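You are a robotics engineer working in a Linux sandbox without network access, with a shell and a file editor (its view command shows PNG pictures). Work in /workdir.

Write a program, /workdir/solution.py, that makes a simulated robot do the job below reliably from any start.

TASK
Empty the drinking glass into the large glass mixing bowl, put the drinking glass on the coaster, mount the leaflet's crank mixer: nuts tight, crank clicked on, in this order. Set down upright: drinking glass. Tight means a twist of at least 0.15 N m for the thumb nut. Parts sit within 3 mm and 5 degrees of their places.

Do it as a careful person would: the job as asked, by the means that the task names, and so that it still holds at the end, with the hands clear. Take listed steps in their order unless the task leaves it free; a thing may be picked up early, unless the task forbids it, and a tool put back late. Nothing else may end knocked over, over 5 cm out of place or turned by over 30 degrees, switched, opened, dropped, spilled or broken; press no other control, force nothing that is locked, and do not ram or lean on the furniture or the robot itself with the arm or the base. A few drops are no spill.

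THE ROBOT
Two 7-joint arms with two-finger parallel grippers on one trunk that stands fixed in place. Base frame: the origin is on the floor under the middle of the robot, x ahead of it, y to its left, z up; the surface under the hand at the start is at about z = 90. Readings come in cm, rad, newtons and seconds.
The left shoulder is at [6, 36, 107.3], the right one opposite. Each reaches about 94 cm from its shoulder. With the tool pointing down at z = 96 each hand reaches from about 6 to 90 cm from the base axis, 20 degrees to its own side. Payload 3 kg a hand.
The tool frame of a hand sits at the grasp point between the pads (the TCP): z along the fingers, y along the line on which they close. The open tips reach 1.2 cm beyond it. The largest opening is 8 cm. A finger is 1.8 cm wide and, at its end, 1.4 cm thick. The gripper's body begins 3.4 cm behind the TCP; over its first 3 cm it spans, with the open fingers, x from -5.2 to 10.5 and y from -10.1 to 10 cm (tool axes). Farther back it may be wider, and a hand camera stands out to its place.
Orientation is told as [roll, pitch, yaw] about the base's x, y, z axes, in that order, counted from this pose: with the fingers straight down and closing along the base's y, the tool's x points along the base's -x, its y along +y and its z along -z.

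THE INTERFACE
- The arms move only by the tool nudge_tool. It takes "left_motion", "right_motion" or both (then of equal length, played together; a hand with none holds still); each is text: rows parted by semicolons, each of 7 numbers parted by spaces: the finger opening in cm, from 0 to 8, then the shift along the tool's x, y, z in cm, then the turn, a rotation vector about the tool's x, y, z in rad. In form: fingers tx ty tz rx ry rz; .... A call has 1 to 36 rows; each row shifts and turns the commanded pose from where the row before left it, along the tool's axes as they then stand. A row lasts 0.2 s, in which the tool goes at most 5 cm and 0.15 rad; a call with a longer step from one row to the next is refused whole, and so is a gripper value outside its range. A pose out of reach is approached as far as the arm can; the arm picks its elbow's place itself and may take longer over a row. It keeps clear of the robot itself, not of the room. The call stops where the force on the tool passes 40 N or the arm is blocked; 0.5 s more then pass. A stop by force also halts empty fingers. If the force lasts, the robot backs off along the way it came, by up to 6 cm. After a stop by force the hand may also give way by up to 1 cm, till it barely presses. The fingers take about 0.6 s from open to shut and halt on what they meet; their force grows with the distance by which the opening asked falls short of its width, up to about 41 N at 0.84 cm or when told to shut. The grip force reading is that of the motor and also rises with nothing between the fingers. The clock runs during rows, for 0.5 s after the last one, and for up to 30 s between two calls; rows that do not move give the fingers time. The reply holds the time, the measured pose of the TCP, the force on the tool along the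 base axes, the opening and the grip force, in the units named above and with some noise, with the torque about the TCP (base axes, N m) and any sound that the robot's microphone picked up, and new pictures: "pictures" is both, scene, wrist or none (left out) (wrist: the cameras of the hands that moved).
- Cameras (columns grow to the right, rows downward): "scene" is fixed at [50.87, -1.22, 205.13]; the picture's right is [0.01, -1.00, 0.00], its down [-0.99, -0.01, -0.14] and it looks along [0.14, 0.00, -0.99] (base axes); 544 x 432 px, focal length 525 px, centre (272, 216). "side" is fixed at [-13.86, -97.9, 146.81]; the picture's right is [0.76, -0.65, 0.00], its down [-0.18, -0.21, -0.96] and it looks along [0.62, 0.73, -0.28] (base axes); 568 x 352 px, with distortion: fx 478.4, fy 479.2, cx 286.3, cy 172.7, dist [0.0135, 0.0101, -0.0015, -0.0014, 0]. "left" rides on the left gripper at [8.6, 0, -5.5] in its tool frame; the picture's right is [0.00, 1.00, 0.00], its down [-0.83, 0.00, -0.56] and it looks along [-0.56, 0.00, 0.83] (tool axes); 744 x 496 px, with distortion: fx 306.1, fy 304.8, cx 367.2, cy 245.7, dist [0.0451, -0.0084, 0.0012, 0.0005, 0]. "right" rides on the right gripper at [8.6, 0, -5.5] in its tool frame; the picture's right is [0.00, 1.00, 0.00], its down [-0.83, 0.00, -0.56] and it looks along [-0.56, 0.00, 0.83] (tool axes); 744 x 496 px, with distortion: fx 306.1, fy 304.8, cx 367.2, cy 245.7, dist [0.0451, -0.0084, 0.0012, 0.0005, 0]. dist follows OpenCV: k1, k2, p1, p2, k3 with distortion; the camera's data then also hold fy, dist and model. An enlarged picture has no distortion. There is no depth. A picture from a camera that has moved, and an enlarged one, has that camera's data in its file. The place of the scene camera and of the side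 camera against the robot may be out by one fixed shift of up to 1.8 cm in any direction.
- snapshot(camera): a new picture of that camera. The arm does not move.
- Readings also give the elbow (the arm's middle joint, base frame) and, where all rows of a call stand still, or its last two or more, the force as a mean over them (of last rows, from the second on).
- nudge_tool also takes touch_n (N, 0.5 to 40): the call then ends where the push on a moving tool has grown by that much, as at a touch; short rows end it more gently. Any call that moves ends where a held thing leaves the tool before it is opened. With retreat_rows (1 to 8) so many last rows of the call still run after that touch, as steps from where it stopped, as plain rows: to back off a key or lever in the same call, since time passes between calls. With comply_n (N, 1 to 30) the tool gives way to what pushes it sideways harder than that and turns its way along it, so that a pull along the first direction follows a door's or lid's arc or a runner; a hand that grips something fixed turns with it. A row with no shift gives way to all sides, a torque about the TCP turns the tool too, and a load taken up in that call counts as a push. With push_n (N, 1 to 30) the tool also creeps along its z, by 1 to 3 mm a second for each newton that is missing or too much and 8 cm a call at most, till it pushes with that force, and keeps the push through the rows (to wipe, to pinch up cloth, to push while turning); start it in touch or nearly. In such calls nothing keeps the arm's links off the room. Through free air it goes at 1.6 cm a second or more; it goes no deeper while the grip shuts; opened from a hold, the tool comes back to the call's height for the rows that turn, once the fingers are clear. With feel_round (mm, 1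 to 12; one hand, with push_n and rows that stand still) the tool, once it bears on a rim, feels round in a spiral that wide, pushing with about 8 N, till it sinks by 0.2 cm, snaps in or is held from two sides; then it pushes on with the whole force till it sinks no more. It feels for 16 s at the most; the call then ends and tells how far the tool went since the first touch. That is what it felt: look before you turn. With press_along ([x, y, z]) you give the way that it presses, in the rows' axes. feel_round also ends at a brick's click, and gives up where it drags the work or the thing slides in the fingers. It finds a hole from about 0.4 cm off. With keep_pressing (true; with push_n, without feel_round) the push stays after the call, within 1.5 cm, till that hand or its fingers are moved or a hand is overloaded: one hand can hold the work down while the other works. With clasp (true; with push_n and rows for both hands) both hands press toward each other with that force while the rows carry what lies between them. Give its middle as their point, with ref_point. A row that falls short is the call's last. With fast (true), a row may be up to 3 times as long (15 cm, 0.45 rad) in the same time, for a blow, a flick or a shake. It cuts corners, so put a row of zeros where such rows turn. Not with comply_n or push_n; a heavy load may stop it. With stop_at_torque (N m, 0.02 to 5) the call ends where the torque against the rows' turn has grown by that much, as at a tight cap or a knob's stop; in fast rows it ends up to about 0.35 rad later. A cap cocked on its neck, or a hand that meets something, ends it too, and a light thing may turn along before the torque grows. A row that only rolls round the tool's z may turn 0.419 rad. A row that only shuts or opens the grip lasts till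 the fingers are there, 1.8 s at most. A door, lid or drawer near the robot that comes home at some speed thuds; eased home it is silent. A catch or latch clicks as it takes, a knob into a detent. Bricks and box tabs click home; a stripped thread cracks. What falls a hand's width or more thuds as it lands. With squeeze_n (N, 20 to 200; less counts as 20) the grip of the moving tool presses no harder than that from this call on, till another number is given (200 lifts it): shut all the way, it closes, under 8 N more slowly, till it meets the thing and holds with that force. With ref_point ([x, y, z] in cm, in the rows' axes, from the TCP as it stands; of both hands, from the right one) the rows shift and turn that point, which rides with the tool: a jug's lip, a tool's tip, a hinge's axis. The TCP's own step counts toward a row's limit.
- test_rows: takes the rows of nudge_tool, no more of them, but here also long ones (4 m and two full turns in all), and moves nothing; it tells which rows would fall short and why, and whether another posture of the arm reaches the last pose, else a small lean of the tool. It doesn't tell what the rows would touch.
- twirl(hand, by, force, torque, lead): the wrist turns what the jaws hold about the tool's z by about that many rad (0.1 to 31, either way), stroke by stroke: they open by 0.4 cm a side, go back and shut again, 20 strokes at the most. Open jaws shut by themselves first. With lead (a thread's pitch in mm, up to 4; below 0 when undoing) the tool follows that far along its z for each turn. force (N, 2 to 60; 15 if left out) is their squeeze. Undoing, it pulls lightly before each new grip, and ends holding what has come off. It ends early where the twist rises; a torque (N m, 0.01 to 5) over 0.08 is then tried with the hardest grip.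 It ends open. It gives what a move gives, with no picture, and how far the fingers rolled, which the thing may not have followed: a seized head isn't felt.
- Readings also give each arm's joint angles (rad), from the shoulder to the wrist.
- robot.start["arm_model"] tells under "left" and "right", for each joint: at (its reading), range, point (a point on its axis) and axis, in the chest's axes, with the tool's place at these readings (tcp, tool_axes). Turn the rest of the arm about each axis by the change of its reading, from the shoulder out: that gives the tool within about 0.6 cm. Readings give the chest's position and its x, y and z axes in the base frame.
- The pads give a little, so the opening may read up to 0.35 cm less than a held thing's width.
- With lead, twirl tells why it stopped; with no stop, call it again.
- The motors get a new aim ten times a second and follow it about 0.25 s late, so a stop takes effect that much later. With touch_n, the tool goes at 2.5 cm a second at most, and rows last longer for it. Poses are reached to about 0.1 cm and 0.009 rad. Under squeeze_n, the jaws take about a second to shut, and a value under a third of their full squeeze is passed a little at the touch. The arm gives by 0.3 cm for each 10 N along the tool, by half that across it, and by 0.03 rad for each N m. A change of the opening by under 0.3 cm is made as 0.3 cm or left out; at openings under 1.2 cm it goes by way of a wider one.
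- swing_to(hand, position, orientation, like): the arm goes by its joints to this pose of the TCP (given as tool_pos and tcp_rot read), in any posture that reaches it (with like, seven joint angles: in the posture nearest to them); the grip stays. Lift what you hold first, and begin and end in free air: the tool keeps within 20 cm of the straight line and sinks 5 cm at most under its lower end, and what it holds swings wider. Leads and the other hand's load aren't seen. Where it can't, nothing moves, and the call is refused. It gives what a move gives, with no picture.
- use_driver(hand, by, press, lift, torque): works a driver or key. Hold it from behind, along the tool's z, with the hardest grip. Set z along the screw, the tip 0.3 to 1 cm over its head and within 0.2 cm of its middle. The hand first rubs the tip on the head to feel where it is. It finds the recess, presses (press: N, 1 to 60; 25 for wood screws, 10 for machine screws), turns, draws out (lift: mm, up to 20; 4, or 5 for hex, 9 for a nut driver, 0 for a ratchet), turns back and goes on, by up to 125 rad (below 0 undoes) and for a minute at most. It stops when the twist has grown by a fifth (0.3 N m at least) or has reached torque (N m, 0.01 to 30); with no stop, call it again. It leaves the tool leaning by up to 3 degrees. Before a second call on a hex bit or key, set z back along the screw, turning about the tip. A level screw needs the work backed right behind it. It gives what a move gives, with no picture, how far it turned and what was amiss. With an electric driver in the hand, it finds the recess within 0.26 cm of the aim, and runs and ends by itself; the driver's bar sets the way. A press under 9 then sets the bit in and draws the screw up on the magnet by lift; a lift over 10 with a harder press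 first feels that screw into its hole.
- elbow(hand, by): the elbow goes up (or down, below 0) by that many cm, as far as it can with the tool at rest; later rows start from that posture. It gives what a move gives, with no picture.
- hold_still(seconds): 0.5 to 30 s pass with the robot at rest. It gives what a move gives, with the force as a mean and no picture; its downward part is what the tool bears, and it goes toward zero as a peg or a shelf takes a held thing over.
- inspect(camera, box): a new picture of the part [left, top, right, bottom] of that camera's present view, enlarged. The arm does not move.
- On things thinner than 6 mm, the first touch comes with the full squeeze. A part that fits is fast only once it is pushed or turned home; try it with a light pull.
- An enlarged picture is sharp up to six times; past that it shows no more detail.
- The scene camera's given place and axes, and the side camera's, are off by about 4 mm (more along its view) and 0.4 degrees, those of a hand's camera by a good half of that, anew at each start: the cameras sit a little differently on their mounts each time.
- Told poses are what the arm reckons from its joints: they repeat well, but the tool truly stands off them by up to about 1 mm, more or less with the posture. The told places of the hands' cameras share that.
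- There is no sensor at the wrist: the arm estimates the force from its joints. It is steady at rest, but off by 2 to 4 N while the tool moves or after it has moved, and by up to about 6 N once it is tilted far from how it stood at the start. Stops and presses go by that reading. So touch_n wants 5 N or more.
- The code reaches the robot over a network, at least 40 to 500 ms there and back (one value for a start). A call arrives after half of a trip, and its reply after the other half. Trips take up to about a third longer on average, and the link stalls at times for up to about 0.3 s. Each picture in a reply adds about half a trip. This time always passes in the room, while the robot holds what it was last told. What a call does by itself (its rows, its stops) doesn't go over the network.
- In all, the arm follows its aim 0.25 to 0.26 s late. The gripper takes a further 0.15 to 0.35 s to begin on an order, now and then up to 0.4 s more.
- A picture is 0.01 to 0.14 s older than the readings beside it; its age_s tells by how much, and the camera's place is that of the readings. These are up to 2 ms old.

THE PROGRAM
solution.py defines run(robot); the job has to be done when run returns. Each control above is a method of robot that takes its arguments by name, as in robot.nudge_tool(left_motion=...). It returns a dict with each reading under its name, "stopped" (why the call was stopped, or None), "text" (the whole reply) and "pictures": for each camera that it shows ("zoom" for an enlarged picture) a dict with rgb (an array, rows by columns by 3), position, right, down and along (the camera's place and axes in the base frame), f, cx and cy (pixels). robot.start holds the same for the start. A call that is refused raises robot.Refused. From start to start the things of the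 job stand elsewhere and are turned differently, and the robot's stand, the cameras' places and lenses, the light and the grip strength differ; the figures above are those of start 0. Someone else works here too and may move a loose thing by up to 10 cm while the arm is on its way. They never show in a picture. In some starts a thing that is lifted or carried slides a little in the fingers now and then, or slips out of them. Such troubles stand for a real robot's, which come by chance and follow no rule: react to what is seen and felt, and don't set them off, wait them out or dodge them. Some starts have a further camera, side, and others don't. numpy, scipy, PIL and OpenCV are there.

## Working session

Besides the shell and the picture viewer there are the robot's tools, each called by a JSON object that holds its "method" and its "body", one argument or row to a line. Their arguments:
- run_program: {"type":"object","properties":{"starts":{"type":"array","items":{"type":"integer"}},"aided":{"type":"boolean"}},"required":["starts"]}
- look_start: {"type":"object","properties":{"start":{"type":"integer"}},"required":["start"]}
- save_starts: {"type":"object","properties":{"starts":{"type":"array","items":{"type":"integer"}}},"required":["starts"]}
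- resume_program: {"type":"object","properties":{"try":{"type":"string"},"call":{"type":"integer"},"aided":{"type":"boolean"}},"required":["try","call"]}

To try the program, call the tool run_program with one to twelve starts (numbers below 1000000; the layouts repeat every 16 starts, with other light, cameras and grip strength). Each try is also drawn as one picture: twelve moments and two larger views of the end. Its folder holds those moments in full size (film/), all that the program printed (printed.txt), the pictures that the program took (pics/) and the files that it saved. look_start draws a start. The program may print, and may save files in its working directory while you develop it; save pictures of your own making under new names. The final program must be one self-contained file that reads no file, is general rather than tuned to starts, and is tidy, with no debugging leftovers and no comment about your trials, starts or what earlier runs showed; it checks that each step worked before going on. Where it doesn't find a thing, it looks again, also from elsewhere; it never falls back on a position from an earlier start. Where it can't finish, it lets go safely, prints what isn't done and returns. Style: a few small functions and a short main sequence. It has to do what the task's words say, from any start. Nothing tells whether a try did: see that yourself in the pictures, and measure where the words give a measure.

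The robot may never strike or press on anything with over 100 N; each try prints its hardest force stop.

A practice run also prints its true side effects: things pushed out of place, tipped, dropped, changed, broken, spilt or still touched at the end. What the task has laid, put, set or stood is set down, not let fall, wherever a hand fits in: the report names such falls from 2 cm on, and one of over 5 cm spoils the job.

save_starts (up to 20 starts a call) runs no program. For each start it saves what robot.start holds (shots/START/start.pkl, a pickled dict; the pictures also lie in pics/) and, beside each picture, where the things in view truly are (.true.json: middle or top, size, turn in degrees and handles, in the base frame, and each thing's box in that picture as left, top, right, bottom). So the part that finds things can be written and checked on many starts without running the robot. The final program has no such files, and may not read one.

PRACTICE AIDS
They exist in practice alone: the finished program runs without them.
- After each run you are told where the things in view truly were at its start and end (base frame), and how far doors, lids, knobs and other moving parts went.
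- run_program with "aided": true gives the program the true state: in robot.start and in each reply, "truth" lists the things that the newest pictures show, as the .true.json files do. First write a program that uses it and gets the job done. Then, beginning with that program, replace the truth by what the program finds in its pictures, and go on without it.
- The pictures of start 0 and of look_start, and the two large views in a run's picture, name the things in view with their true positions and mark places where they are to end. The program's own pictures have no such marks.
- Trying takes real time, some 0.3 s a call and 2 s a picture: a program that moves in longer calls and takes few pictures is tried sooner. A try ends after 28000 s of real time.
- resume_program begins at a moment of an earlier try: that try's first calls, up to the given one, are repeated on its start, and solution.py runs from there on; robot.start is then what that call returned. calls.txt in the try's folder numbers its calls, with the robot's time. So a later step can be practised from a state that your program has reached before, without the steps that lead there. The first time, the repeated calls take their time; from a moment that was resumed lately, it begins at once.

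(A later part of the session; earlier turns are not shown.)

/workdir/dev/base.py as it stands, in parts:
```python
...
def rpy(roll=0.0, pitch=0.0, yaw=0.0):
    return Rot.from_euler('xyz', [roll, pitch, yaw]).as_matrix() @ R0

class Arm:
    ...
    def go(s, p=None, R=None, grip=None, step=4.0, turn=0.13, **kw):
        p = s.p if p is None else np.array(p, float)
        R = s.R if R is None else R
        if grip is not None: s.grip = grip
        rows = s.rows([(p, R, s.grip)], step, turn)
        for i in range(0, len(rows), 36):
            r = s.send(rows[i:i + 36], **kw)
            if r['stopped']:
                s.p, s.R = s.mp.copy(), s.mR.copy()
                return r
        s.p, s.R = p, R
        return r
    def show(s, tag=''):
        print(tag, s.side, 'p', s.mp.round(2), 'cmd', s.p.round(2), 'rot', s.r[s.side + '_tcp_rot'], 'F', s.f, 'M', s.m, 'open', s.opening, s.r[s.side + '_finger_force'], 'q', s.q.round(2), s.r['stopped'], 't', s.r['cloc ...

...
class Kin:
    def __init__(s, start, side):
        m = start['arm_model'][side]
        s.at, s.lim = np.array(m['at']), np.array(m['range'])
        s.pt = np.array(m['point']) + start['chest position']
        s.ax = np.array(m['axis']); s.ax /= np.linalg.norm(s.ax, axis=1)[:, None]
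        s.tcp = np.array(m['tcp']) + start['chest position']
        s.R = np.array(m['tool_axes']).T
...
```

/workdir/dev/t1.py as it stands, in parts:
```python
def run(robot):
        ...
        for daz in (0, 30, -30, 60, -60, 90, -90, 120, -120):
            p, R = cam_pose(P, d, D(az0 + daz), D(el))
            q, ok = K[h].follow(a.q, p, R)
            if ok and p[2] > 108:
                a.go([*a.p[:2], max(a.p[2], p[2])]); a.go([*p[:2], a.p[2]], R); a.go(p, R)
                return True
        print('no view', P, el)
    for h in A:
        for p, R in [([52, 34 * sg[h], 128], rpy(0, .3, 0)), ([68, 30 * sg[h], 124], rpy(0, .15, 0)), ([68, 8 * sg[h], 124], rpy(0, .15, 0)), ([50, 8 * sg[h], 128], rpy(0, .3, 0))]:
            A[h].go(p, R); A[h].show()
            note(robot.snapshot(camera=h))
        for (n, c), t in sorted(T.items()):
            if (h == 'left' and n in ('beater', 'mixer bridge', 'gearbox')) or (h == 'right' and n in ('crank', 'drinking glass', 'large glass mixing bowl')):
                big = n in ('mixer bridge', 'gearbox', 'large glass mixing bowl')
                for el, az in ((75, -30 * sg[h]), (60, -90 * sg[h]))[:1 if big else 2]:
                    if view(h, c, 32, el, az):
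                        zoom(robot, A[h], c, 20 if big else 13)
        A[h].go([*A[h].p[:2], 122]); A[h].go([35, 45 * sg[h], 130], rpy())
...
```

{"method": "run_program", "body": {
  "starts": [0,1,2,3,5,6,7,8],
  "aided": true
}}

```text
start 0: the program ran to its end; ended at 97 s after 59 calls; force stops 0; side effects: none; picture: runs/005_start0/film.png
truly, at the start (base frame, cm): drinking glass middle [75.4, -22.1, 95.4], turned -91.0 degrees; large glass mixing bowl middle [75.0, -5.0, 95.2], turned -90.0 degrees; coaster top [82.5, -35.5, 90.5], turned -105.0 degrees; mixer bridge middle [69.0, 26.5, 93.3], turned 0.0 degrees; beater middle [74.0, 8.8, 92.0], turned 107.0 degrees; beater middle [88.8, 24.3, 92.0], turned -138.0 degrees; gearbox middle [60.6, 17.1, 93.1], turned 169.0 degrees; thumb nut middle [59.1, -25.4, 91.6], turned -87.0 degrees; thumb nut middle [61.1, -30.3, 91.6], turned 165.0 degrees; crank middle [66.2, -25.8, 92.0], turned -70.0 degrees; glass flour bowl middle [69.0, -51.5, 94.5], turned -70.0 degrees; crank board middle [62.8, -28.7, 90.8], turned -87.0 degrees
truly, at the end (base frame, cm): drinking glass middle [75.4, -22.1, 95.4], turned -91.0 degrees; large glass mixing bowl middle [75.0, -5.0, 95.2], turned -90.0 degrees; coaster top [82.5, -35.5, 90.5], turned -105.0 degrees; mixer bridge middle [69.0, 26.5, 93.3], turned 0.0 degrees; beater middle [74.0, 8.8, 92.0], turned 107.0 degrees; beater middle [88.8, 24.3, 92.0], turned -138.0 degrees; gearbox middle [60.6, 17.1, 93.1], turned 169.0 degrees; thumb nut middle [59.1, -25.4, 91.6], turned -87.0 degrees; thumb nut middle [61.1, -30.3, 91.6], turned 165.0 degrees; crank middle [66.2, -25.8, 92.0], turned -70.0 degrees; kitchen scale tare button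 middle [59.4, 57.5, 91.9], slid to -0.0 (shut 0.0, open 0.2)
truly, parts that move: kitchen scale tare button slides from 0 (shut) to 2 (open) mm: -0 at the start, -0 to -0 on the way, -0 at the end
 left p [ 52.07  34.21 128.1 ] cmd [ 52.  34. 128.] rot [0.002, 0.303, 0.002] F [-1.7 -1.8 -0.3] M [ 0.22 -0.16 -0.19] open 8.0 0.1 q [ 0.33 -0.07 -0.28  1.56 -0.    1.95  0.05] None t 9.4
 left p [ 68.05  30.09 124.06] cmd [ 68.  30. 124.] rot [0.004, 0.15, 0.002] F [-1.7 -0.4 -0.5] M [-0.09 -0.09  0.  ] open 8.0 0.0 q [ 0.28  0.39 -0.27  1.08  0.11  1.83  0.04] None t 12.7
 left p [ 67.91  11.33 124.02] cmd [ 68.   8. 124.] rot [0.002, 0.149, 0.002] F [-1.  -1.4 -0.1] M [ 0.04  0.02 -0.09] open 8.0 0.0 q [ 0.41  0.73 -0.13  0.51  0.15  2.04  0.36] None t 15.5
 left p [ 49.85  11.38 127.91] cmd [ 50.   8. 128.] rot [0.0, 0.293, -0.005] F [-0.5 -1.2 -0.7] M [ 0.1   0.15 -0.1 ] open 8.0 0.1 q [ 0.54  0.04 -0.09  1.45  0.14  1.92  0.48] None t 18.3
no view (88.8, 24.3, 92.0) 75
no view (88.8, 24.3, 92.0) 60
 right p [ 51.93 -33.95 128.04] cmd [ 52. -34. 128.] rot [0.0, 0.297, 0.002] F [-1.9  0.6  0.2] M [ 0.07 -0.18 -0.28] open 8.0 0.0 q [ 0.   -0.07  0.03  1.57  0.01  1.94  0.04] None t 50.6
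 right p [ 67.93 -30.01 124.1 ] cmd [ 68. -30. 124.] rot [0.002, 0.152, 0.0] F [0.5 0.3 0. ] M [ 0.12 -0.01 -0.06] open 8.0 0.1 q [ 0.05  0.38  0.06  1.09 -0.    1.83  0.1 ] None t 53.9
 right p [ 67.8  -10.43 123.89] cmd [ 68.  -8. 124.] rot [0.0, 0.147, -0.002] F [ 0.6  0.4 -0.3] M [-0.14  0.02 -0.05] open 8.0 0.1 q [ 0.34  0.75  0.11  0.48 -0.02  2.05  0.42] None t 56.7
 right p [ 49.88 -10.46 127.78] cmd [ 50.  -8. 128.] rot [-0.002, 0.295, -0.002] F [-0.2  0.5  1.5] M [ 0.   -0.02 -0.22] open 8.0 0.1 q [0.3  0.06 0.18 1.43 0.13 1.92 0.5 ] None t 60.2

start 1: the program ran to its end; ended at 87 s after 67 calls; force stops 0; side effects: none; picture: runs/005_start1/film.png
truly, at the start (base frame, cm): drinking glass middle [66.4, -2.8, 95.4], turned -90.0 degrees; large glass mixing bowl middle [59.0, 15.2, 95.2], turned -92.0 degrees; coaster top [69.9, -18.4, 90.5], turned -117.0 degrees; mixer bridge middle [59.0, 46.5, 93.3], turned 0.0 degrees; beater middle [79.4, 28.6, 91.6], turned 146.0 degrees; beater middle [75.3, 45.1, 92.4], turned -179.0 degrees; gearbox middle [55.9, 36.0, 93.1], turned 0.0 degrees; thumb nut middle [49.0, -5.7, 91.6], turned -87.0 degrees; thumb nut middle [51.1, -10.6, 91.6], turned -1.0 degrees; crank middle [55.7, -8.9, 93.1], turned -87.0 degrees; crank board middle [52.7, -9.0, 90.8], turned -87.0 degrees
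truly, at the end (base frame, cm): drinking glass middle [66.4, -2.8, 95.4], turned -90.0 degrees; large glass mixing bowl middle [59.0, 15.2, 95.2], turned -92.0 degrees; coaster top [69.9, -18.4, 90.5], turned -117.0 degrees; mixer bridge middle [59.0, 46.5, 93.3], turned 0.0 degrees; beater middle [79.4, 28.6, 91.6], turned 146.0 degrees; beater middle [75.3, 45.1, 92.4], turned -179.0 degrees; gearbox middle [55.9, 36.0, 93.1], turned 0.0 degrees; thumb nut middle [49.0, -5.7, 91.6], turned -87.0 degrees; thumb nut middle [51.1, -10.6, 91.6], turned -1.0 degrees; crank middle [55.7, -8.9, 93.1], turned -87.0 degrees
 left p [ 51.99  34.02 128.05] cmd [ 52.  34. 128.] rot [0.0, 0.298, -0.004] F [-0.9  0.   0.9] M [-0.06 -0.16  0.09] open 8.01 0.0 q [ 0.09 -0.07 -0.05  1.57  0.01  1.94  0.04] None t 7.1
 left p [ 67.96  30.08 124.01] cmd [ 68.  30. 124.] rot [0.0, 0.15, 0.0] F [ 0.  -0.5  0.2] M [-0.13 -0.16  0.12] open 8.01 0.1 q [ 0.11  0.38 -0.03  1.09  0.02  1.82  0.09] None t 9.2
 left p [ 67.88  11.08 123.98] cmd [ 68.   8. 124.] rot [0.0, 0.148, 0.0] F [ 1.5 -0.4  1.2] M [0.08 0.11 0.1 ] open 8.01 0.1 q [0.35 0.78 0.05 0.42 0.02 2.08 0.4 ] None t 11.7
 left p [ 49.85  11.14 127.9 ] cmd [ 50.   8. 128.] rot [-0.005, 0.295, 0.0] F [ 0.3 -0.2  0.8] M [ 0.01 -0.18  0.09] open 8.01 0.1 q [0.36 0.04 0.1  1.44 0.14 1.92 0.49] None t 14.4
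 right p [ 52.06 -33.94 127.94] cmd [ 52. -34. 128.] rot [-0.001, 0.296, 0.005] F [0.3 0.1 1.3] M [0.   0.06 0.  ] open 8.01 0.2 q [ 0.38 -0.08 -0.32  1.57 -0.01  1.94  0.06] None t 48.1
 right p [ 68.06 -29.99 123.95] cmd [ 68. -30. 124.] rot [0.004, 0.154, 0.004] F [0.4 0.1 1.9] M [-0.09 -0.05  0.  ] open 8.01 0.1 q [ 0.31  0.39 -0.31  1.08  0.13  1.83  0.03] None t 50.5
 right p [ 67.97 -11.32 123.93] cmd [ 68.  -8. 124.] rot [0.002, 0.15, 0.0] F [-0.3  0.9  0. ] M [-0.14 -0.14  0.03] open 8.01 0.0 q [ 0.42  0.74 -0.19  0.5   0.19  2.05  0.35] None t 53.1
 right p [ 49.91 -11.34 127.92] cmd [ 50.  -8. 128.] rot [0.0, 0.298, 0.006] F [0.9 1.4 1.9] M [-0.08  0.16  0.06] open 8.01 0.1 q [ 0.6   0.04 -0.16  1.44  0.14  1.92  0.47] None t 55.5

start 2: the program ran to its end; ended at 98 s after 67 calls; force stops 0; side effects: none; picture: runs/005_start2/film.png
truly, at the start (base frame, cm): drinking glass middle [70.6, -22.9, 95.4], turned -80.0 degrees; large glass mixing bowl middle [70.0, -5.0, 95.2], turned -90.0 degrees; coaster top [74.6, -36.8, 90.5], turned -96.0 degrees; mixer bridge middle [63.9, 26.4, 93.3], turned 0.0 degrees; beater middle [73.8, 14.7, 97.4], turned -90.0 degrees; beater middle [82.2, 21.3, 92.0], turned 79.0 degrees; gearbox middle [58.7, 13.3, 93.1], turned -169.0 degrees; thumb nut middle [53.7, -26.0, 91.6], turned -90.0 degrees; thumb nut middle [53.7, -33.0, 91.6], turned -90.0 degrees; crank middle [61.9, -34.0, 91.8], turned -170.0 degrees; glass flour bowl middle [64.0, -51.5, 94.5], turned -70.0 degrees; crank board middle [57.2, -29.5, 90.8], turned -90.0 degrees; coaster middle [74.6, -36.8, 90.3], turned -96.0 degrees
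truly, at the end (base frame, cm): drinking glass middle [70.6, -22.9, 95.4], turned -80.0 degrees; large glass mixing bowl middle [70.0, -5.0, 95.2], turned -90.0 degrees; coaster top [74.6, -36.8, 90.5], turned -96.0 degrees; mixer bridge middle [63.9, 26.4, 93.3], turned 0.0 degrees; beater middle [73.8, 14.7, 97.4], turned -90.0 degrees; beater middle [82.2, 21.3, 92.0], turned 79.0 degrees; gearbox middle [58.7, 13.3, 93.1], turned -169.0 degrees; thumb nut middle [53.7, -26.0, 91.6], turned -90.0 degrees; thumb nut middle [53.7, -33.0, 91.6], turned -90.0 degrees; crank middle [61.9, -34.0, 91.8], turned -170.0 degrees; kitchen scale tare button middle [54.4, 57.5, 91.9], slid to -0.0 (shut 0.0, open 0.2)
truly, parts that move: kitchen scale tare button slides from 0 (shut) to 2 (open) mm: -0 at the start, -0 to -0 on the way, -0 at the end
 left p [ 52.    34.04 128.03] cmd [ 52.  34. 128.] rot [0.0, 0.299, 0.002] F [-1.2  0.   0.1] M [ 0.09 -0.11 -0.04] open 8.0 0.0 q [ 0.34 -0.08 -0.29  1.57 -0.    1.94  0.06] None t 7.2
 left p [ 67.94  30.12 124.11] cmd [ 68.  30. 124.] rot [0.0, 0.153, 0.002] F [ 1.1  0.6 -1.1] M [-0.08  0.06 -0.12] open 8.0 0.1 q [ 0.28  0.39 -0.28  1.08  0.11  1.83  0.04] None t 10.2
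 left p [ 67.92  10.97 123.92] cmd [ 68.   8. 124.] rot [0.002, 0.148, -0.004] F [ 0.2  1.6 -0.4] M [-0.2   0.06  0.08] open 8.0 0.1 q [ 0.41  0.77 -0.15  0.44  0.16  2.07  0.36] None t 12.8
 left p [ 49.83  11.01 127.93] cmd [ 50.   8. 128.] rot [-0.002, 0.295, 0.0] F [-0.4  0.5  0.1] M [-0.04  0.09  0.07] open 8.0 0.1 q [ 0.48  0.04 -0.02  1.44  0.14  1.92  0.49] None t 15.3
 right p [ 51.97 -34.15 128.11] cmd [ 52. -34. 128.] rot [-0.002, 0.297, 0.0] F [-0.3 -1.   0.2] M [ 0.07 -0.18 -0.04] open 8.0 0.0 q [ 0.01 -0.07  0.02  1.57  0.01  1.94  0.04] None t 56.5
 right p [ 67.94 -30.11 124.1 ] cmd [ 68. -30. 124.] rot [0.002, 0.152, 0.0] F [-0.2 -0.9 -1. ] M [ 0.19 -0.11 -0.09] open 8.0 0.0 q [ 0.05  0.38  0.05  1.09 -0.    1.83  0.1 ] None t 59.5
 right p [ 67.89 -11.34 123.96] cmd [ 68.  -8. 124.] rot [0.002, 0.152, 0.0] F [-0.8 -0.3 -0.2] M [ 0.1  -0.13  0.01] open 8.0 0.0 q [ 0.32  0.73  0.1   0.52 -0.01  2.04  0.4 ] None t 62.8
 right p [ 49.83 -11.31 127.91] cmd [ 50.  -8. 128.] rot [0.002, 0.295, -0.003] F [-0.7 -1.4 -0.5] M [ 0.24 -0.23 -0.09] open 8.0 0.1 q [0.31 0.04 0.15 1.44 0.13 1.92 0.49] None t 65.2

start 3: the program ran to its end; ended at 71 s after 63 calls; force stops 0; side effects: none; picture: runs/005_start3/film.png
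truly, at the start (base frame, cm): drinking glass middle [78.6, -12.5, 95.4], turned -86.0 degrees; large glass mixing bowl middle [75.0, 5.0, 95.2], turned -90.0 degrees; coaster top [85.4, -27.7, 90.5], turned -102.0 degrees; mixer bridge middle [69.0, 36.5, 93.3], turned 0.0 degrees; beater middle [60.6, 1.3, 91.7], turned 19.0 degrees; beater middle [61.3, 17.1, 92.1], turned 39.0 degrees; gearbox middle [65.9, 26.0, 93.1], turned 0.0 degrees; thumb nut middle [58.0, -15.9, 91.6], turned -85.0 degrees; thumb nut middle [58.6, -22.8, 91.6], turned -85.0 degrees; crank middle [63.9, -18.1, 92.0], turned -75.0 degrees
truly, at the end (base frame, cm): drinking glass middle [78.6, -12.5, 95.4], turned -86.0 degrees; large glass mixing bowl middle [75.0, 5.0, 95.2], turned -90.0 degrees; coaster top [85.4, -27.7, 90.5], turned -102.0 degrees; mixer bridge middle [69.0, 36.5, 93.3], turned 0.0 degrees; beater middle [60.6, 1.3, 91.7], turned 19.0 degrees; beater middle [61.3, 17.1, 92.1], turned 39.0 degrees; gearbox middle [65.9, 26.0, 93.1], turned 0.0 degrees; thumb nut middle [58.0, -15.9, 91.6], turned -85.0 degrees; thumb nut middle [58.6, -22.8, 91.6], turned -85.0 degrees; crank middle [63.9, -18.1, 92.0], turned -75.0 degrees
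truly, parts that move: kitchen scale tare button slides from 0 (shut) to 2 (open) mm: -0 at the start, -0 to -0 on the way, -0 at the end
 left p [ 52.07  34.03 127.98] cmd [ 52.  34. 128.] rot [0.002, 0.298, -0.002] F [-0.4 -2.2 -0.2] M [0.51 0.03 0.05] open 8.0 0.1 q [ 0.17 -0.07 -0.13  1.57  0.    1.94  0.04] None t 6.1
 left p [ 68.03  30.05 124.03] cmd [ 68.  30. 124.] rot [-0.002, 0.151, -0.002] F [-0.2 -0.3  1.2] M [ 0.29 -0.07  0.04] open 8.0 0.0 q [ 0.17  0.38 -0.11  1.09  0.05  1.82  0.07] None t 7.8
 left p [ 67.97  11.1  123.89] cmd [ 68.   8. 124.] rot [-0.004, 0.149, 0.0] F [ 0.5  0.2 -0.1] M [0.14 0.22 0.1 ] open 8.0 0.1 q [ 0.36  0.78 -0.02  0.43  0.07  2.08  0.38] None t 9.8
 left p [ 50.    11.09 127.86] cmd [ 50.   8. 128.] rot [0.004, 0.3, 0.002] F [ 0.2 -0.4  0.6] M [0.25 0.16 0.12] open 8.0 0.0 q [0.39 0.06 0.06 1.43 0.13 1.93 0.49] None t 12.6
 right p [ 51.97 -33.94 127.99] cmd [ 52. -34. 128.] rot [0.0, 0.3, -0.001] F [-1.2 -1.1  0.4] M [ 0.18 -0.05 -0.07] open 8.0 0.1 q [ 0.09 -0.07 -0.04  1.57  0.01  1.94  0.04] None t 41.7
 right p [ 68.02 -30.01 123.99] cmd [ 68. -30. 124.] rot [-0.001, 0.156, -0.003] F [-0.5  0.   0.1] M [0.02 0.09 0.09] open 8.0 0.2 q [ 0.11  0.38 -0.02  1.08  0.02  1.83  0.09] None t 43.4
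 right p [ 67.94 -11.22 123.96] cmd [ 68.  -8. 124.] rot [0.0, 0.148, 0.002] F [ 0.1 -1.5 -0.1] M [ 0.11  0.21 -0.14] open 8.0 0.0 q [0.35 0.78 0.04 0.42 0.03 2.08 0.39] None t 45.5
 right p [ 49.89 -11.26 127.86] cmd [ 50.  -8. 128.] rot [0.002, 0.293, 0.0] F [ 0.1 -0.9 -1.2] M [ 0.11  0.29 -0.12] open 8.0 0.1 q [0.36 0.04 0.1  1.45 0.13 1.92 0.48] None t 47.5
no view (75.0, 5.0, 95.2) 75

start 5: the program ran to its end; ended at 84 s after 63 calls; force stops 0; side effects: none; picture: runs/005_start5/film.png
truly, at the start (base frame, cm): drinking glass middle [82.2, -15.8, 95.4], turned -154.0 degrees; large glass mixing bowl middle [53.2, -0.8, 95.2], turned 0.0 degrees; coaster top [79.8, -32.4, 90.5], turned -120.0 degrees; mixer bridge middle [64.0, 31.5, 93.3], turned 0.0 degrees; beater middle [77.8, 9.0, 91.7], turned 12.0 degrees; beater middle [82.6, 23.3, 92.2], turned 107.0 degrees; gearbox middle [60.9, 21.0, 93.1], turned 0.0 degrees; thumb nut middle [53.4, -19.6, 91.6], turned -92.0 degrees; thumb nut middle [53.1, -26.6, 91.6], turned -92.0 degrees; crank middle [59.0, -20.7, 92.0], turned 88.0 degrees
truly, at the end (base frame, cm): drinking glass middle [82.2, -15.8, 95.4], turned -154.0 degrees; large glass mixing bowl middle [53.2, -0.8, 95.2], turned 0.0 degrees; coaster top [79.8, -32.4, 90.5], turned -120.0 degrees; mixer bridge middle [64.0, 31.5, 93.3], turned 0.0 degrees; beater middle [77.8, 9.0, 91.7], turned 12.0 degrees; beater middle [82.6, 23.3, 92.2], turned 107.0 degrees; gearbox middle [60.9, 21.0, 93.1], turned 0.0 degrees; thumb nut middle [53.4, -19.6, 91.6], turned -92.0 degrees; thumb nut middle [53.1, -26.6, 91.6], turned -92.0 degrees; crank middle [59.0, -20.7, 92.0], turned 88.0 degrees; kitchen scale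 tare button middle [54.4, 62.5, 91.9], slid to -0.0 (shut 0.0, open 0.2); kitchen scale middle [63.0, 68.0, 90.9], turned -90.0 degrees; tablespoon middle [64.0, 51.0, 90.9], turned -2.0 degrees
truly, parts that move: kitchen scale tare button slides from 0 (shut) to 2 (open) mm: -0 at the start, -0 to -0 on the way, -0 at the end
 left p [ 52.02  34.04 128.01] cmd [ 52.  34. 128.] rot [0.002, 0.298, 0.0] F [ 0.4 -0.5  0.1] M [0.07 0.11 0.27] open 7.99 0.0 q [ 0.24 -0.07 -0.19  1.57  0.    1.94  0.05] None t 6.8
 left p [ 67.99  30.03 124.03] cmd [ 68.  30. 124.] rot [0.002, 0.152, 0.0] F [0.3 0.3 0.4] M [-0.07  0.05  0.16] open 7.99 0.1 q [ 0.22  0.38 -0.18  1.09  0.07  1.83  0.06] None t 8.9
 left p [ 67.95  11.04 123.95] cmd [ 68.   8. 124.] rot [0.002, 0.147, 0.0] F [ 0.7 -0.1 -0.4] M [-0.01  0.11  0.25] open 7.99 0.1 q [ 0.39  0.74 -0.07  0.48  0.11  2.05  0.37] None t 11.2
 left p [ 49.89  11.05 127.88] cmd [ 50.   8. 128.] rot [-0.002, 0.293, -0.003] F [ 1.1  0.1 -1.3] M [-0.07  0.13  0.26] open 7.99 0.0 q [ 0.48  0.04 -0.03  1.44  0.14  1.92  0.48] None t 13.6
 right p [ 51.92 -33.97 127.99] cmd [ 52. -34. 128.] rot [-0.005, 0.298, -0.002] F [-1.9 -1.1  0. ] M [ 0.1  -0.12 -0.05] open 7.99 0.1 q [ 0.04 -0.07  0.    1.57  0.01  1.94  0.04] None t 52.3
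 right p [ 67.95 -30.04 124.03] cmd [ 68. -30. 124.] rot [0.002, 0.155, -0.002] F [-0.2 -1.8  0.5] M [ 0.11  0.06 -0.08] open 7.99 0.0 q [0.07 0.38 0.03 1.08 0.01 1.83 0.1 ] None t 54.4
 right p [ 67.87 -11.13 123.94] cmd [ 68.  -8. 124.] rot [0.003, 0.152, -0.002] F [-1.6 -0.2 -0.7] M [0.08 0.06 0.03] open 7.99 0.1 q [ 0.33  0.74  0.1   0.48 -0.01  2.05  0.41] None t 56.9
 right p [ 49.83 -11.13 127.89] cmd [ 50.  -8. 128.] rot [0.002, 0.293, -0.004] F [ 0.5 -0.6 -0.6] M [ 0.08  0.32 -0.06] open 7.99 0.1 q [0.31 0.04 0.15 1.44 0.13 1.92 0.49] None t 59.2
no view (82.2, -15.8, 95.4) 75

start 6: the program ran to its end; ended at 72 s after 67 calls; force stops 0; side effects: none; picture: runs/005_start6/film.png
truly, at the start (base frame, cm): drinking glass middle [78.7, -22.2, 95.4], turned -177.0 degrees; large glass mixing bowl middle [70.0, -5.0, 95.2], turned -90.0 degrees; coaster top [77.7, -36.8, 90.5], turned -64.0 degrees; mixer bridge middle [59.4, 25.8, 93.3], turned 0.0 degrees; beater middle [78.3, 22.5, 92.1], turned -84.0 degrees; beater middle [76.1, 14.0, 97.4], turned -90.0 degrees; gearbox middle [56.3, 15.3, 93.1], turned 0.0 degrees; thumb nut middle [53.0, -28.0, 91.6], turned -97.0 degrees; thumb nut middle [53.9, -32.3, 91.6], turned -76.0 degrees; crank middle [59.0, -24.0, 92.0], turned -61.0 degrees; mixer board middle [62.9, 20.3, 95.6], turned -90.0 degrees
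truly, at the end (base frame, cm): drinking glass middle [78.7, -22.2, 95.4], turned -177.0 degrees; large glass mixing bowl middle [70.0, -5.0, 95.2], turned -90.0 degrees; coaster top [77.7, -36.8, 90.5], turned -64.0 degrees; mixer bridge middle [59.4, 25.8, 93.3], turned 0.0 degrees; beater middle [78.3, 22.5, 92.1], turned -84.0 degrees; beater middle [76.1, 14.0, 97.4], turned -90.0 degrees; gearbox middle [56.3, 15.3, 93.1], turned 0.0 degrees; thumb nut middle [53.0, -28.0, 91.6], turned -97.0 degrees; thumb nut middle [53.9, -32.3, 91.6], turned -76.0 degrees; crank middle [59.0, -24.0, 92.0], turned -61.0 degrees; crank board middle [56.4, -28.1, 90.8], turned -76.0 degrees; mixer leaflet middle [101.0, -6.7, 103.3], turned -81.0 degrees; coaster middle [77.7, -36.8, 90.3], turned -64.0 degrees
truly, parts that move: kitchen scale tare button slides from 0 (shut) to 2 (open) mm: -0 at the start, -0 to -0 on the way, -0 at the end
 left p [ 52.08  33.98 127.94] cmd [ 52.  34. 128.] rot [0.002, 0.3, 0.0] F [-0.7 -0.3  1. ] M [-0.23 -0.09 -0.03] open 8.0 0.0 q [ 0.24 -0.07 -0.19  1.57  0.    1.94  0.05] None t 6.4
 left p [ 68.06  30.07 124.02] cmd [ 68.  30. 124.] rot [0.0, 0.155, 0.0] F [-0.8 -0.3 -0.2] M [-0.25  0.    0.17] open 8.0 0.1 q [ 0.21  0.39 -0.17  1.08  0.07  1.83  0.06] None t 8.3
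 left p [ 67.95  11.2  123.89] cmd [ 68.   8. 124.] rot [0.0, 0.148, 0.001] F [-0.6 -1.2 -0.6] M [-0.05 -0.03  0.12] open 8.0 0.1 q [ 0.38  0.78 -0.06  0.42  0.11  2.08  0.38] None t 10.6
 left p [ 49.93  11.09 127.84] cmd [ 50.   8. 128.] rot [0.002, 0.298, 0.002] F [-1.6 -1.  -0.8] M [-0.01 -0.18  0.14] open 8.0 0.1 q [0.41 0.05 0.04 1.44 0.13 1.92 0.49] None t 12.7
 right p [ 51.93 -33.98 128.09] cmd [ 52. -34. 128.] rot [0.0, 0.3, 0.005] F [ 0.1 -3.4  1.6] M [ 0.29 -0.21 -0.08] open 8.0 0.2 q [ 0.11 -0.07 -0.07  1.57  0.01  1.94  0.04] None t 39.8
 right p [ 68.   -29.99 124.05] cmd [ 68. -30. 124.] rot [-0.003, 0.15, 0.002] F [ 0.  -0.9  1.3] M [-0.06  0.04 -0.14] open 8.0 0.0 q [ 0.13  0.38 -0.05  1.09  0.03  1.82  0.08] None t 41.9
 right p [ 67.9  -11.22 124.03] cmd [ 68.  -8. 124.] rot [-0.002, 0.148, 0.002] F [ 0.9 -1.1 -0.2] M [0.01 0.17 0.05] open 8.0 0.0 q [0.35 0.73 0.04 0.51 0.03 2.04 0.39] None t 44.0
 right p [ 49.87 -11.17 127.92] cmd [ 50.  -8. 128.] rot [-0.004, 0.295, -0.002] F [ 1.4 -0.4  2.7] M [-0.05 -0.12  0.05] open 8.0 0.0 q [0.38 0.04 0.08 1.44 0.13 1.92 0.49] None t 45.8

start 7: the program ran to its end; ended at 68 s after 63 calls; force stops 0; side effects: none; picture: runs/005_start7/film.png
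truly, at the start (base frame, cm): drinking glass middle [74.2, -24.2, 95.4], turned -2.0 degrees; large glass mixing bowl middle [63.6, -3.8, 95.2], turned 2.0 degrees; coaster top [68.5, -37.2, 90.5], turned -84.0 degrees; mixer bridge middle [59.0, 26.5, 93.3], turned 0.0 degrees; beater middle [78.7, -0.9, 91.7], turned 1.0 degrees; beater middle [75.7, 14.8, 97.4], turned -90.0 degrees; gearbox middle [48.8, 14.7, 93.1], turned -6.0 degrees; thumb nut middle [48.5, -25.9, 91.6], turned -81.0 degrees; thumb nut middle [49.6, -32.8, 91.6], turned -81.0 degrees; crank middle [55.4, -28.3, 93.1], turned -81.0 degrees
truly, at the end (base frame, cm): drinking glass middle [74.2, -24.2, 95.4], turned -2.0 degrees; large glass mixing bowl middle [63.6, -3.8, 95.2], turned 2.0 degrees; coaster top [68.5, -37.2, 90.5], turned -84.0 degrees; mixer bridge middle [59.0, 26.5, 93.3], turned 0.0 degrees; beater middle [78.7, -0.9, 91.7], turned 1.0 degrees; beater middle [75.7, 14.8, 97.4], turned -90.0 degrees; gearbox middle [48.8, 14.7, 93.1], turned -6.0 degrees; thumb nut middle [48.5, -25.9, 91.6], turned -81.0 degrees; thumb nut middle [49.6, -32.8, 91.6], turned -81.0 degrees; crank middle [55.4, -28.3, 93.1], turned -81.0 degrees; glass flour bowl middle [59.0, -51.5, 94.5], turned -70.0 degrees
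truly, parts that move: kitchen scale tare button slides from 0 (shut) to 2 (open) mm: -0 at the start, -0 to -0 on the way, -0 at the end
 left p [ 51.95  33.99 128.04] cmd [ 52.  34. 128.] rot [0.001, 0.298, 0.003] F [-1.2  0.5 -1.2] M [ 0.12 -0.18  0.01] open 7.99 0.1 q [ 0.19 -0.07 -0.14  1.57  0.    1.94  0.05] None t 6.3
 left p [ 68.02  30.06 124.12] cmd [ 68.  30. 124.] rot [0.0, 0.156, 0.004] F [-1.8  0.5 -0.3] M [ 0.14 -0.2  -0.11] open 7.99 0.0 q [ 0.18  0.39 -0.13  1.08  0.06  1.84  0.07] None t 7.9
 left p [ 67.93  11.09 123.97] cmd [ 68.   8. 124.] rot [0.002, 0.149, -0.002] F [1.2 1.4 0.6] M [ 0.05  0.09 -0.1 ] open 7.99 0.0 q [ 0.37  0.74 -0.02  0.49  0.07  2.05  0.38] None t 9.8
 left p [ 49.89  11.13 127.86] cmd [ 50.   8. 128.] rot [-0.002, 0.293, 0.0] F [0.5 0.  0. ] M [ 0.19 -0.15 -0.12] open 7.99 0.2 q [0.43 0.04 0.03 1.44 0.14 1.92 0.48] None t 11.7
no view (78.7, -0.9, 91.7) 75
 right p [ 52.08 -33.97 127.91] cmd [ 52. -34. 128.] rot [0.002, 0.299, 0.002] F [ 1.5 -0.2 -1.5] M [ 0.02  0.2  -0.05] open 7.99 0.1 q [ 0.04 -0.07 -0.    1.57  0.01  1.94  0.04] None t 37.1
 right p [ 67.98 -30.04 123.99] cmd [ 68. -30. 124.] rot [0.0, 0.154, -0.003] F [-0.1 -1.8 -0.3] M [ 0.03 -0.1  -0.04] open 7.99 0.1 q [0.08 0.38 0.02 1.09 0.01 1.83 0.1 ] None t 38.8
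 right p [ 67.92 -11.16 123.93] cmd [ 68.  -8. 124.] rot [0.0, 0.149, -0.002] F [-0.3 -0.8 -1.5] M [ 0.12  0.14 -0.06] open 7.99 0.1 q [ 0.33  0.79  0.1   0.4  -0.01  2.09  0.4 ] None t 40.9
 right p [ 49.83 -11.15 127.86] cmd [ 50.  -8. 128.] rot [0.001, 0.297, -0.002] F [ 0.5 -2.2 -1. ] M [ 0.19  0.02 -0.08] open 7.99 0.0 q [0.33 0.04 0.13 1.44 0.13 1.92 0.49] None t 43.0

start 8: the program ran to its end; ended at 76 s after 67 calls; force stops 0; side effects: none; picture: runs/005_start8/film.png
truly, at the start (base frame, cm): drinking glass middle [69.7, -13.8, 95.4], turned -85.0 degrees; large glass mixing bowl middle [65.0, 5.0, 95.2], turned -90.0 degrees; coaster top [71.2, -27.1, 90.5], turned -119.0 degrees; mixer bridge middle [59.0, 36.5, 93.3], turned 0.0 degrees; beater middle [68.9, 24.8, 97.4], turned -90.0 degrees; beater middle [79.1, 28.8, 92.1], turned -134.0 degrees; gearbox middle [49.2, 22.0, 93.1], turned 9.0 degrees; thumb nut middle [48.5, -15.4, 91.6], turned -86.0 degrees; thumb nut middle [49.0, -22.4, 91.6], turned -86.0 degrees; crank middle [55.8, -15.9, 92.0], turned 179.0 degrees; crank board middle [52.3, -18.6, 90.8], turned -86.0 degrees; glass flour bowl middle [59.0, -41.5, 94.5], turned -70.0 degrees
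truly, at the end (base frame, cm): drinking glass middle [69.7, -13.8, 95.4], turned -85.0 degrees; large glass mixing bowl middle [65.0, 5.0, 95.2], turned -90.0 degrees; coaster top [71.2, -27.1, 90.5], turned -119.0 degrees; mixer bridge middle [59.0, 36.5, 93.3], turned 0.0 degrees; beater middle [68.9, 24.8, 97.4], turned -90.0 degrees; beater middle [79.1, 28.8, 92.1], turned -134.0 degrees; gearbox middle [49.2, 22.0, 93.1], turned 9.0 degrees; thumb nut middle [48.5, -15.4, 91.6], turned -86.0 degrees; thumb nut middle [49.0, -22.4, 91.6], turned -86.0 degrees; crank middle [55.8, -15.9, 92.0], turned 179.0 degrees; glass flour bowl middle [59.0, -41.5, 94.5], turned -70.0 degrees
 left p [ 51.99  33.99 128.08] cmd [ 52.  34. 128.] rot [0.004, 0.302, -0.004] F [-1.  -0.1  0.9] M [-0.09 -0.24 -0.08] open 7.99 0.0 q [ 0.21 -0.07 -0.16  1.56  0.    1.95  0.05] None t 6.4
 left p [ 67.99  30.02 123.97] cmd [ 68.  30. 124.] rot [-0.002, 0.155, -0.004] F [-0.8 -0.2  0.3] M [ 0.04 -0.26 -0.19] open 7.99 0.1 q [ 0.19  0.38 -0.14  1.09  0.07  1.83  0.06] None t 8.3
 left p [ 67.83  11.08 123.92] cmd [ 68.   8. 124.] rot [0.0, 0.152, 0.0] F [-0.3  0.9  1.8] M [-0.21 -0.22 -0.03] open 7.99 0.2 q [ 0.38  0.75 -0.04  0.48  0.09  2.06  0.38] None t 10.5
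 left p [ 49.82  11.12 127.91] cmd [ 50.   8. 128.] rot [0.0, 0.293, 0.001] F [0.  0.5 0.8] M [-0.19 -0.15  0.02] open 7.99 0.0 q [0.39 0.04 0.07 1.44 0.13 1.92 0.49] None t 12.6
 right p [ 52.06 -34.03 128.03] cmd [ 52. -34. 128.] rot [0.0, 0.295, 0.002] F [-0.6  0.4  1. ] M [ 0.03 -0.09 -0.03] open 7.99 0.0 q [ 0.16 -0.07 -0.12  1.57  0.    1.94  0.04] None t 45.2
 right p [ 67.97 -30.04 124.01] cmd [ 68. -30. 124.] rot [0.002, 0.154, 0.002] F [-0.9 -0.2  1.6] M [ 0.1  -0.17  0.15] open 7.99 0.0 q [ 0.16  0.38 -0.1   1.08  0.05  1.83  0.07] None t 47.0
 right p [ 67.9  -11.18 123.92] cmd [ 68.  -8. 124.] rot [0.0, 0.15, 0.0] F [-1.  -0.5  1.7] M [ 0.04 -0.12  0.15] open 7.99 0.1 q [ 0.36  0.73 -0.    0.51  0.06  2.04  0.39] None t 49.1
 right p [ 49.91 -11.11 127.87] cmd [ 50.  -8. 128.] rot [-0.005, 0.293, -0.003] F [ 1.2  0.2 -0.1] M [0.06 0.06 0.12] open 7.99 0.0 q [0.4  0.04 0.05 1.44 0.13 1.92 0.49] None t 51.1
```

```bash
cd /workdir && python3 - <<'E'
s=open('dev/base.py').read()
s=s.replace("""        s.p, s.R = p, R
        return r""","""        s.p, s.R = p, R
        if np.linalg.norm(s.mp - p) > 0.5: s.p, s.R = s.mp.copy(), s.mR.copy()
        return r""")
s=s.replace("s.lim = np.array(m['at']), np.array(m['range'])","s.lim = np.array(m['at']), np.array(m['range']); s.lim[3, 0] = 0.55")
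open('dev/base.py','w').write(s)
s=open('dev/t1.py').read()
s=s.replace("; A[h].show()","").replace("[68, 8 * sg[h], 124], rpy(0, .15, 0)","[68, 8 * sg[h], 122], rpy(0, .0, 0)")
open('dev/t1.py','w').write(s)
E
cat dev/base.py dev/t1.py > solution.py
```

```text
(no output)
```

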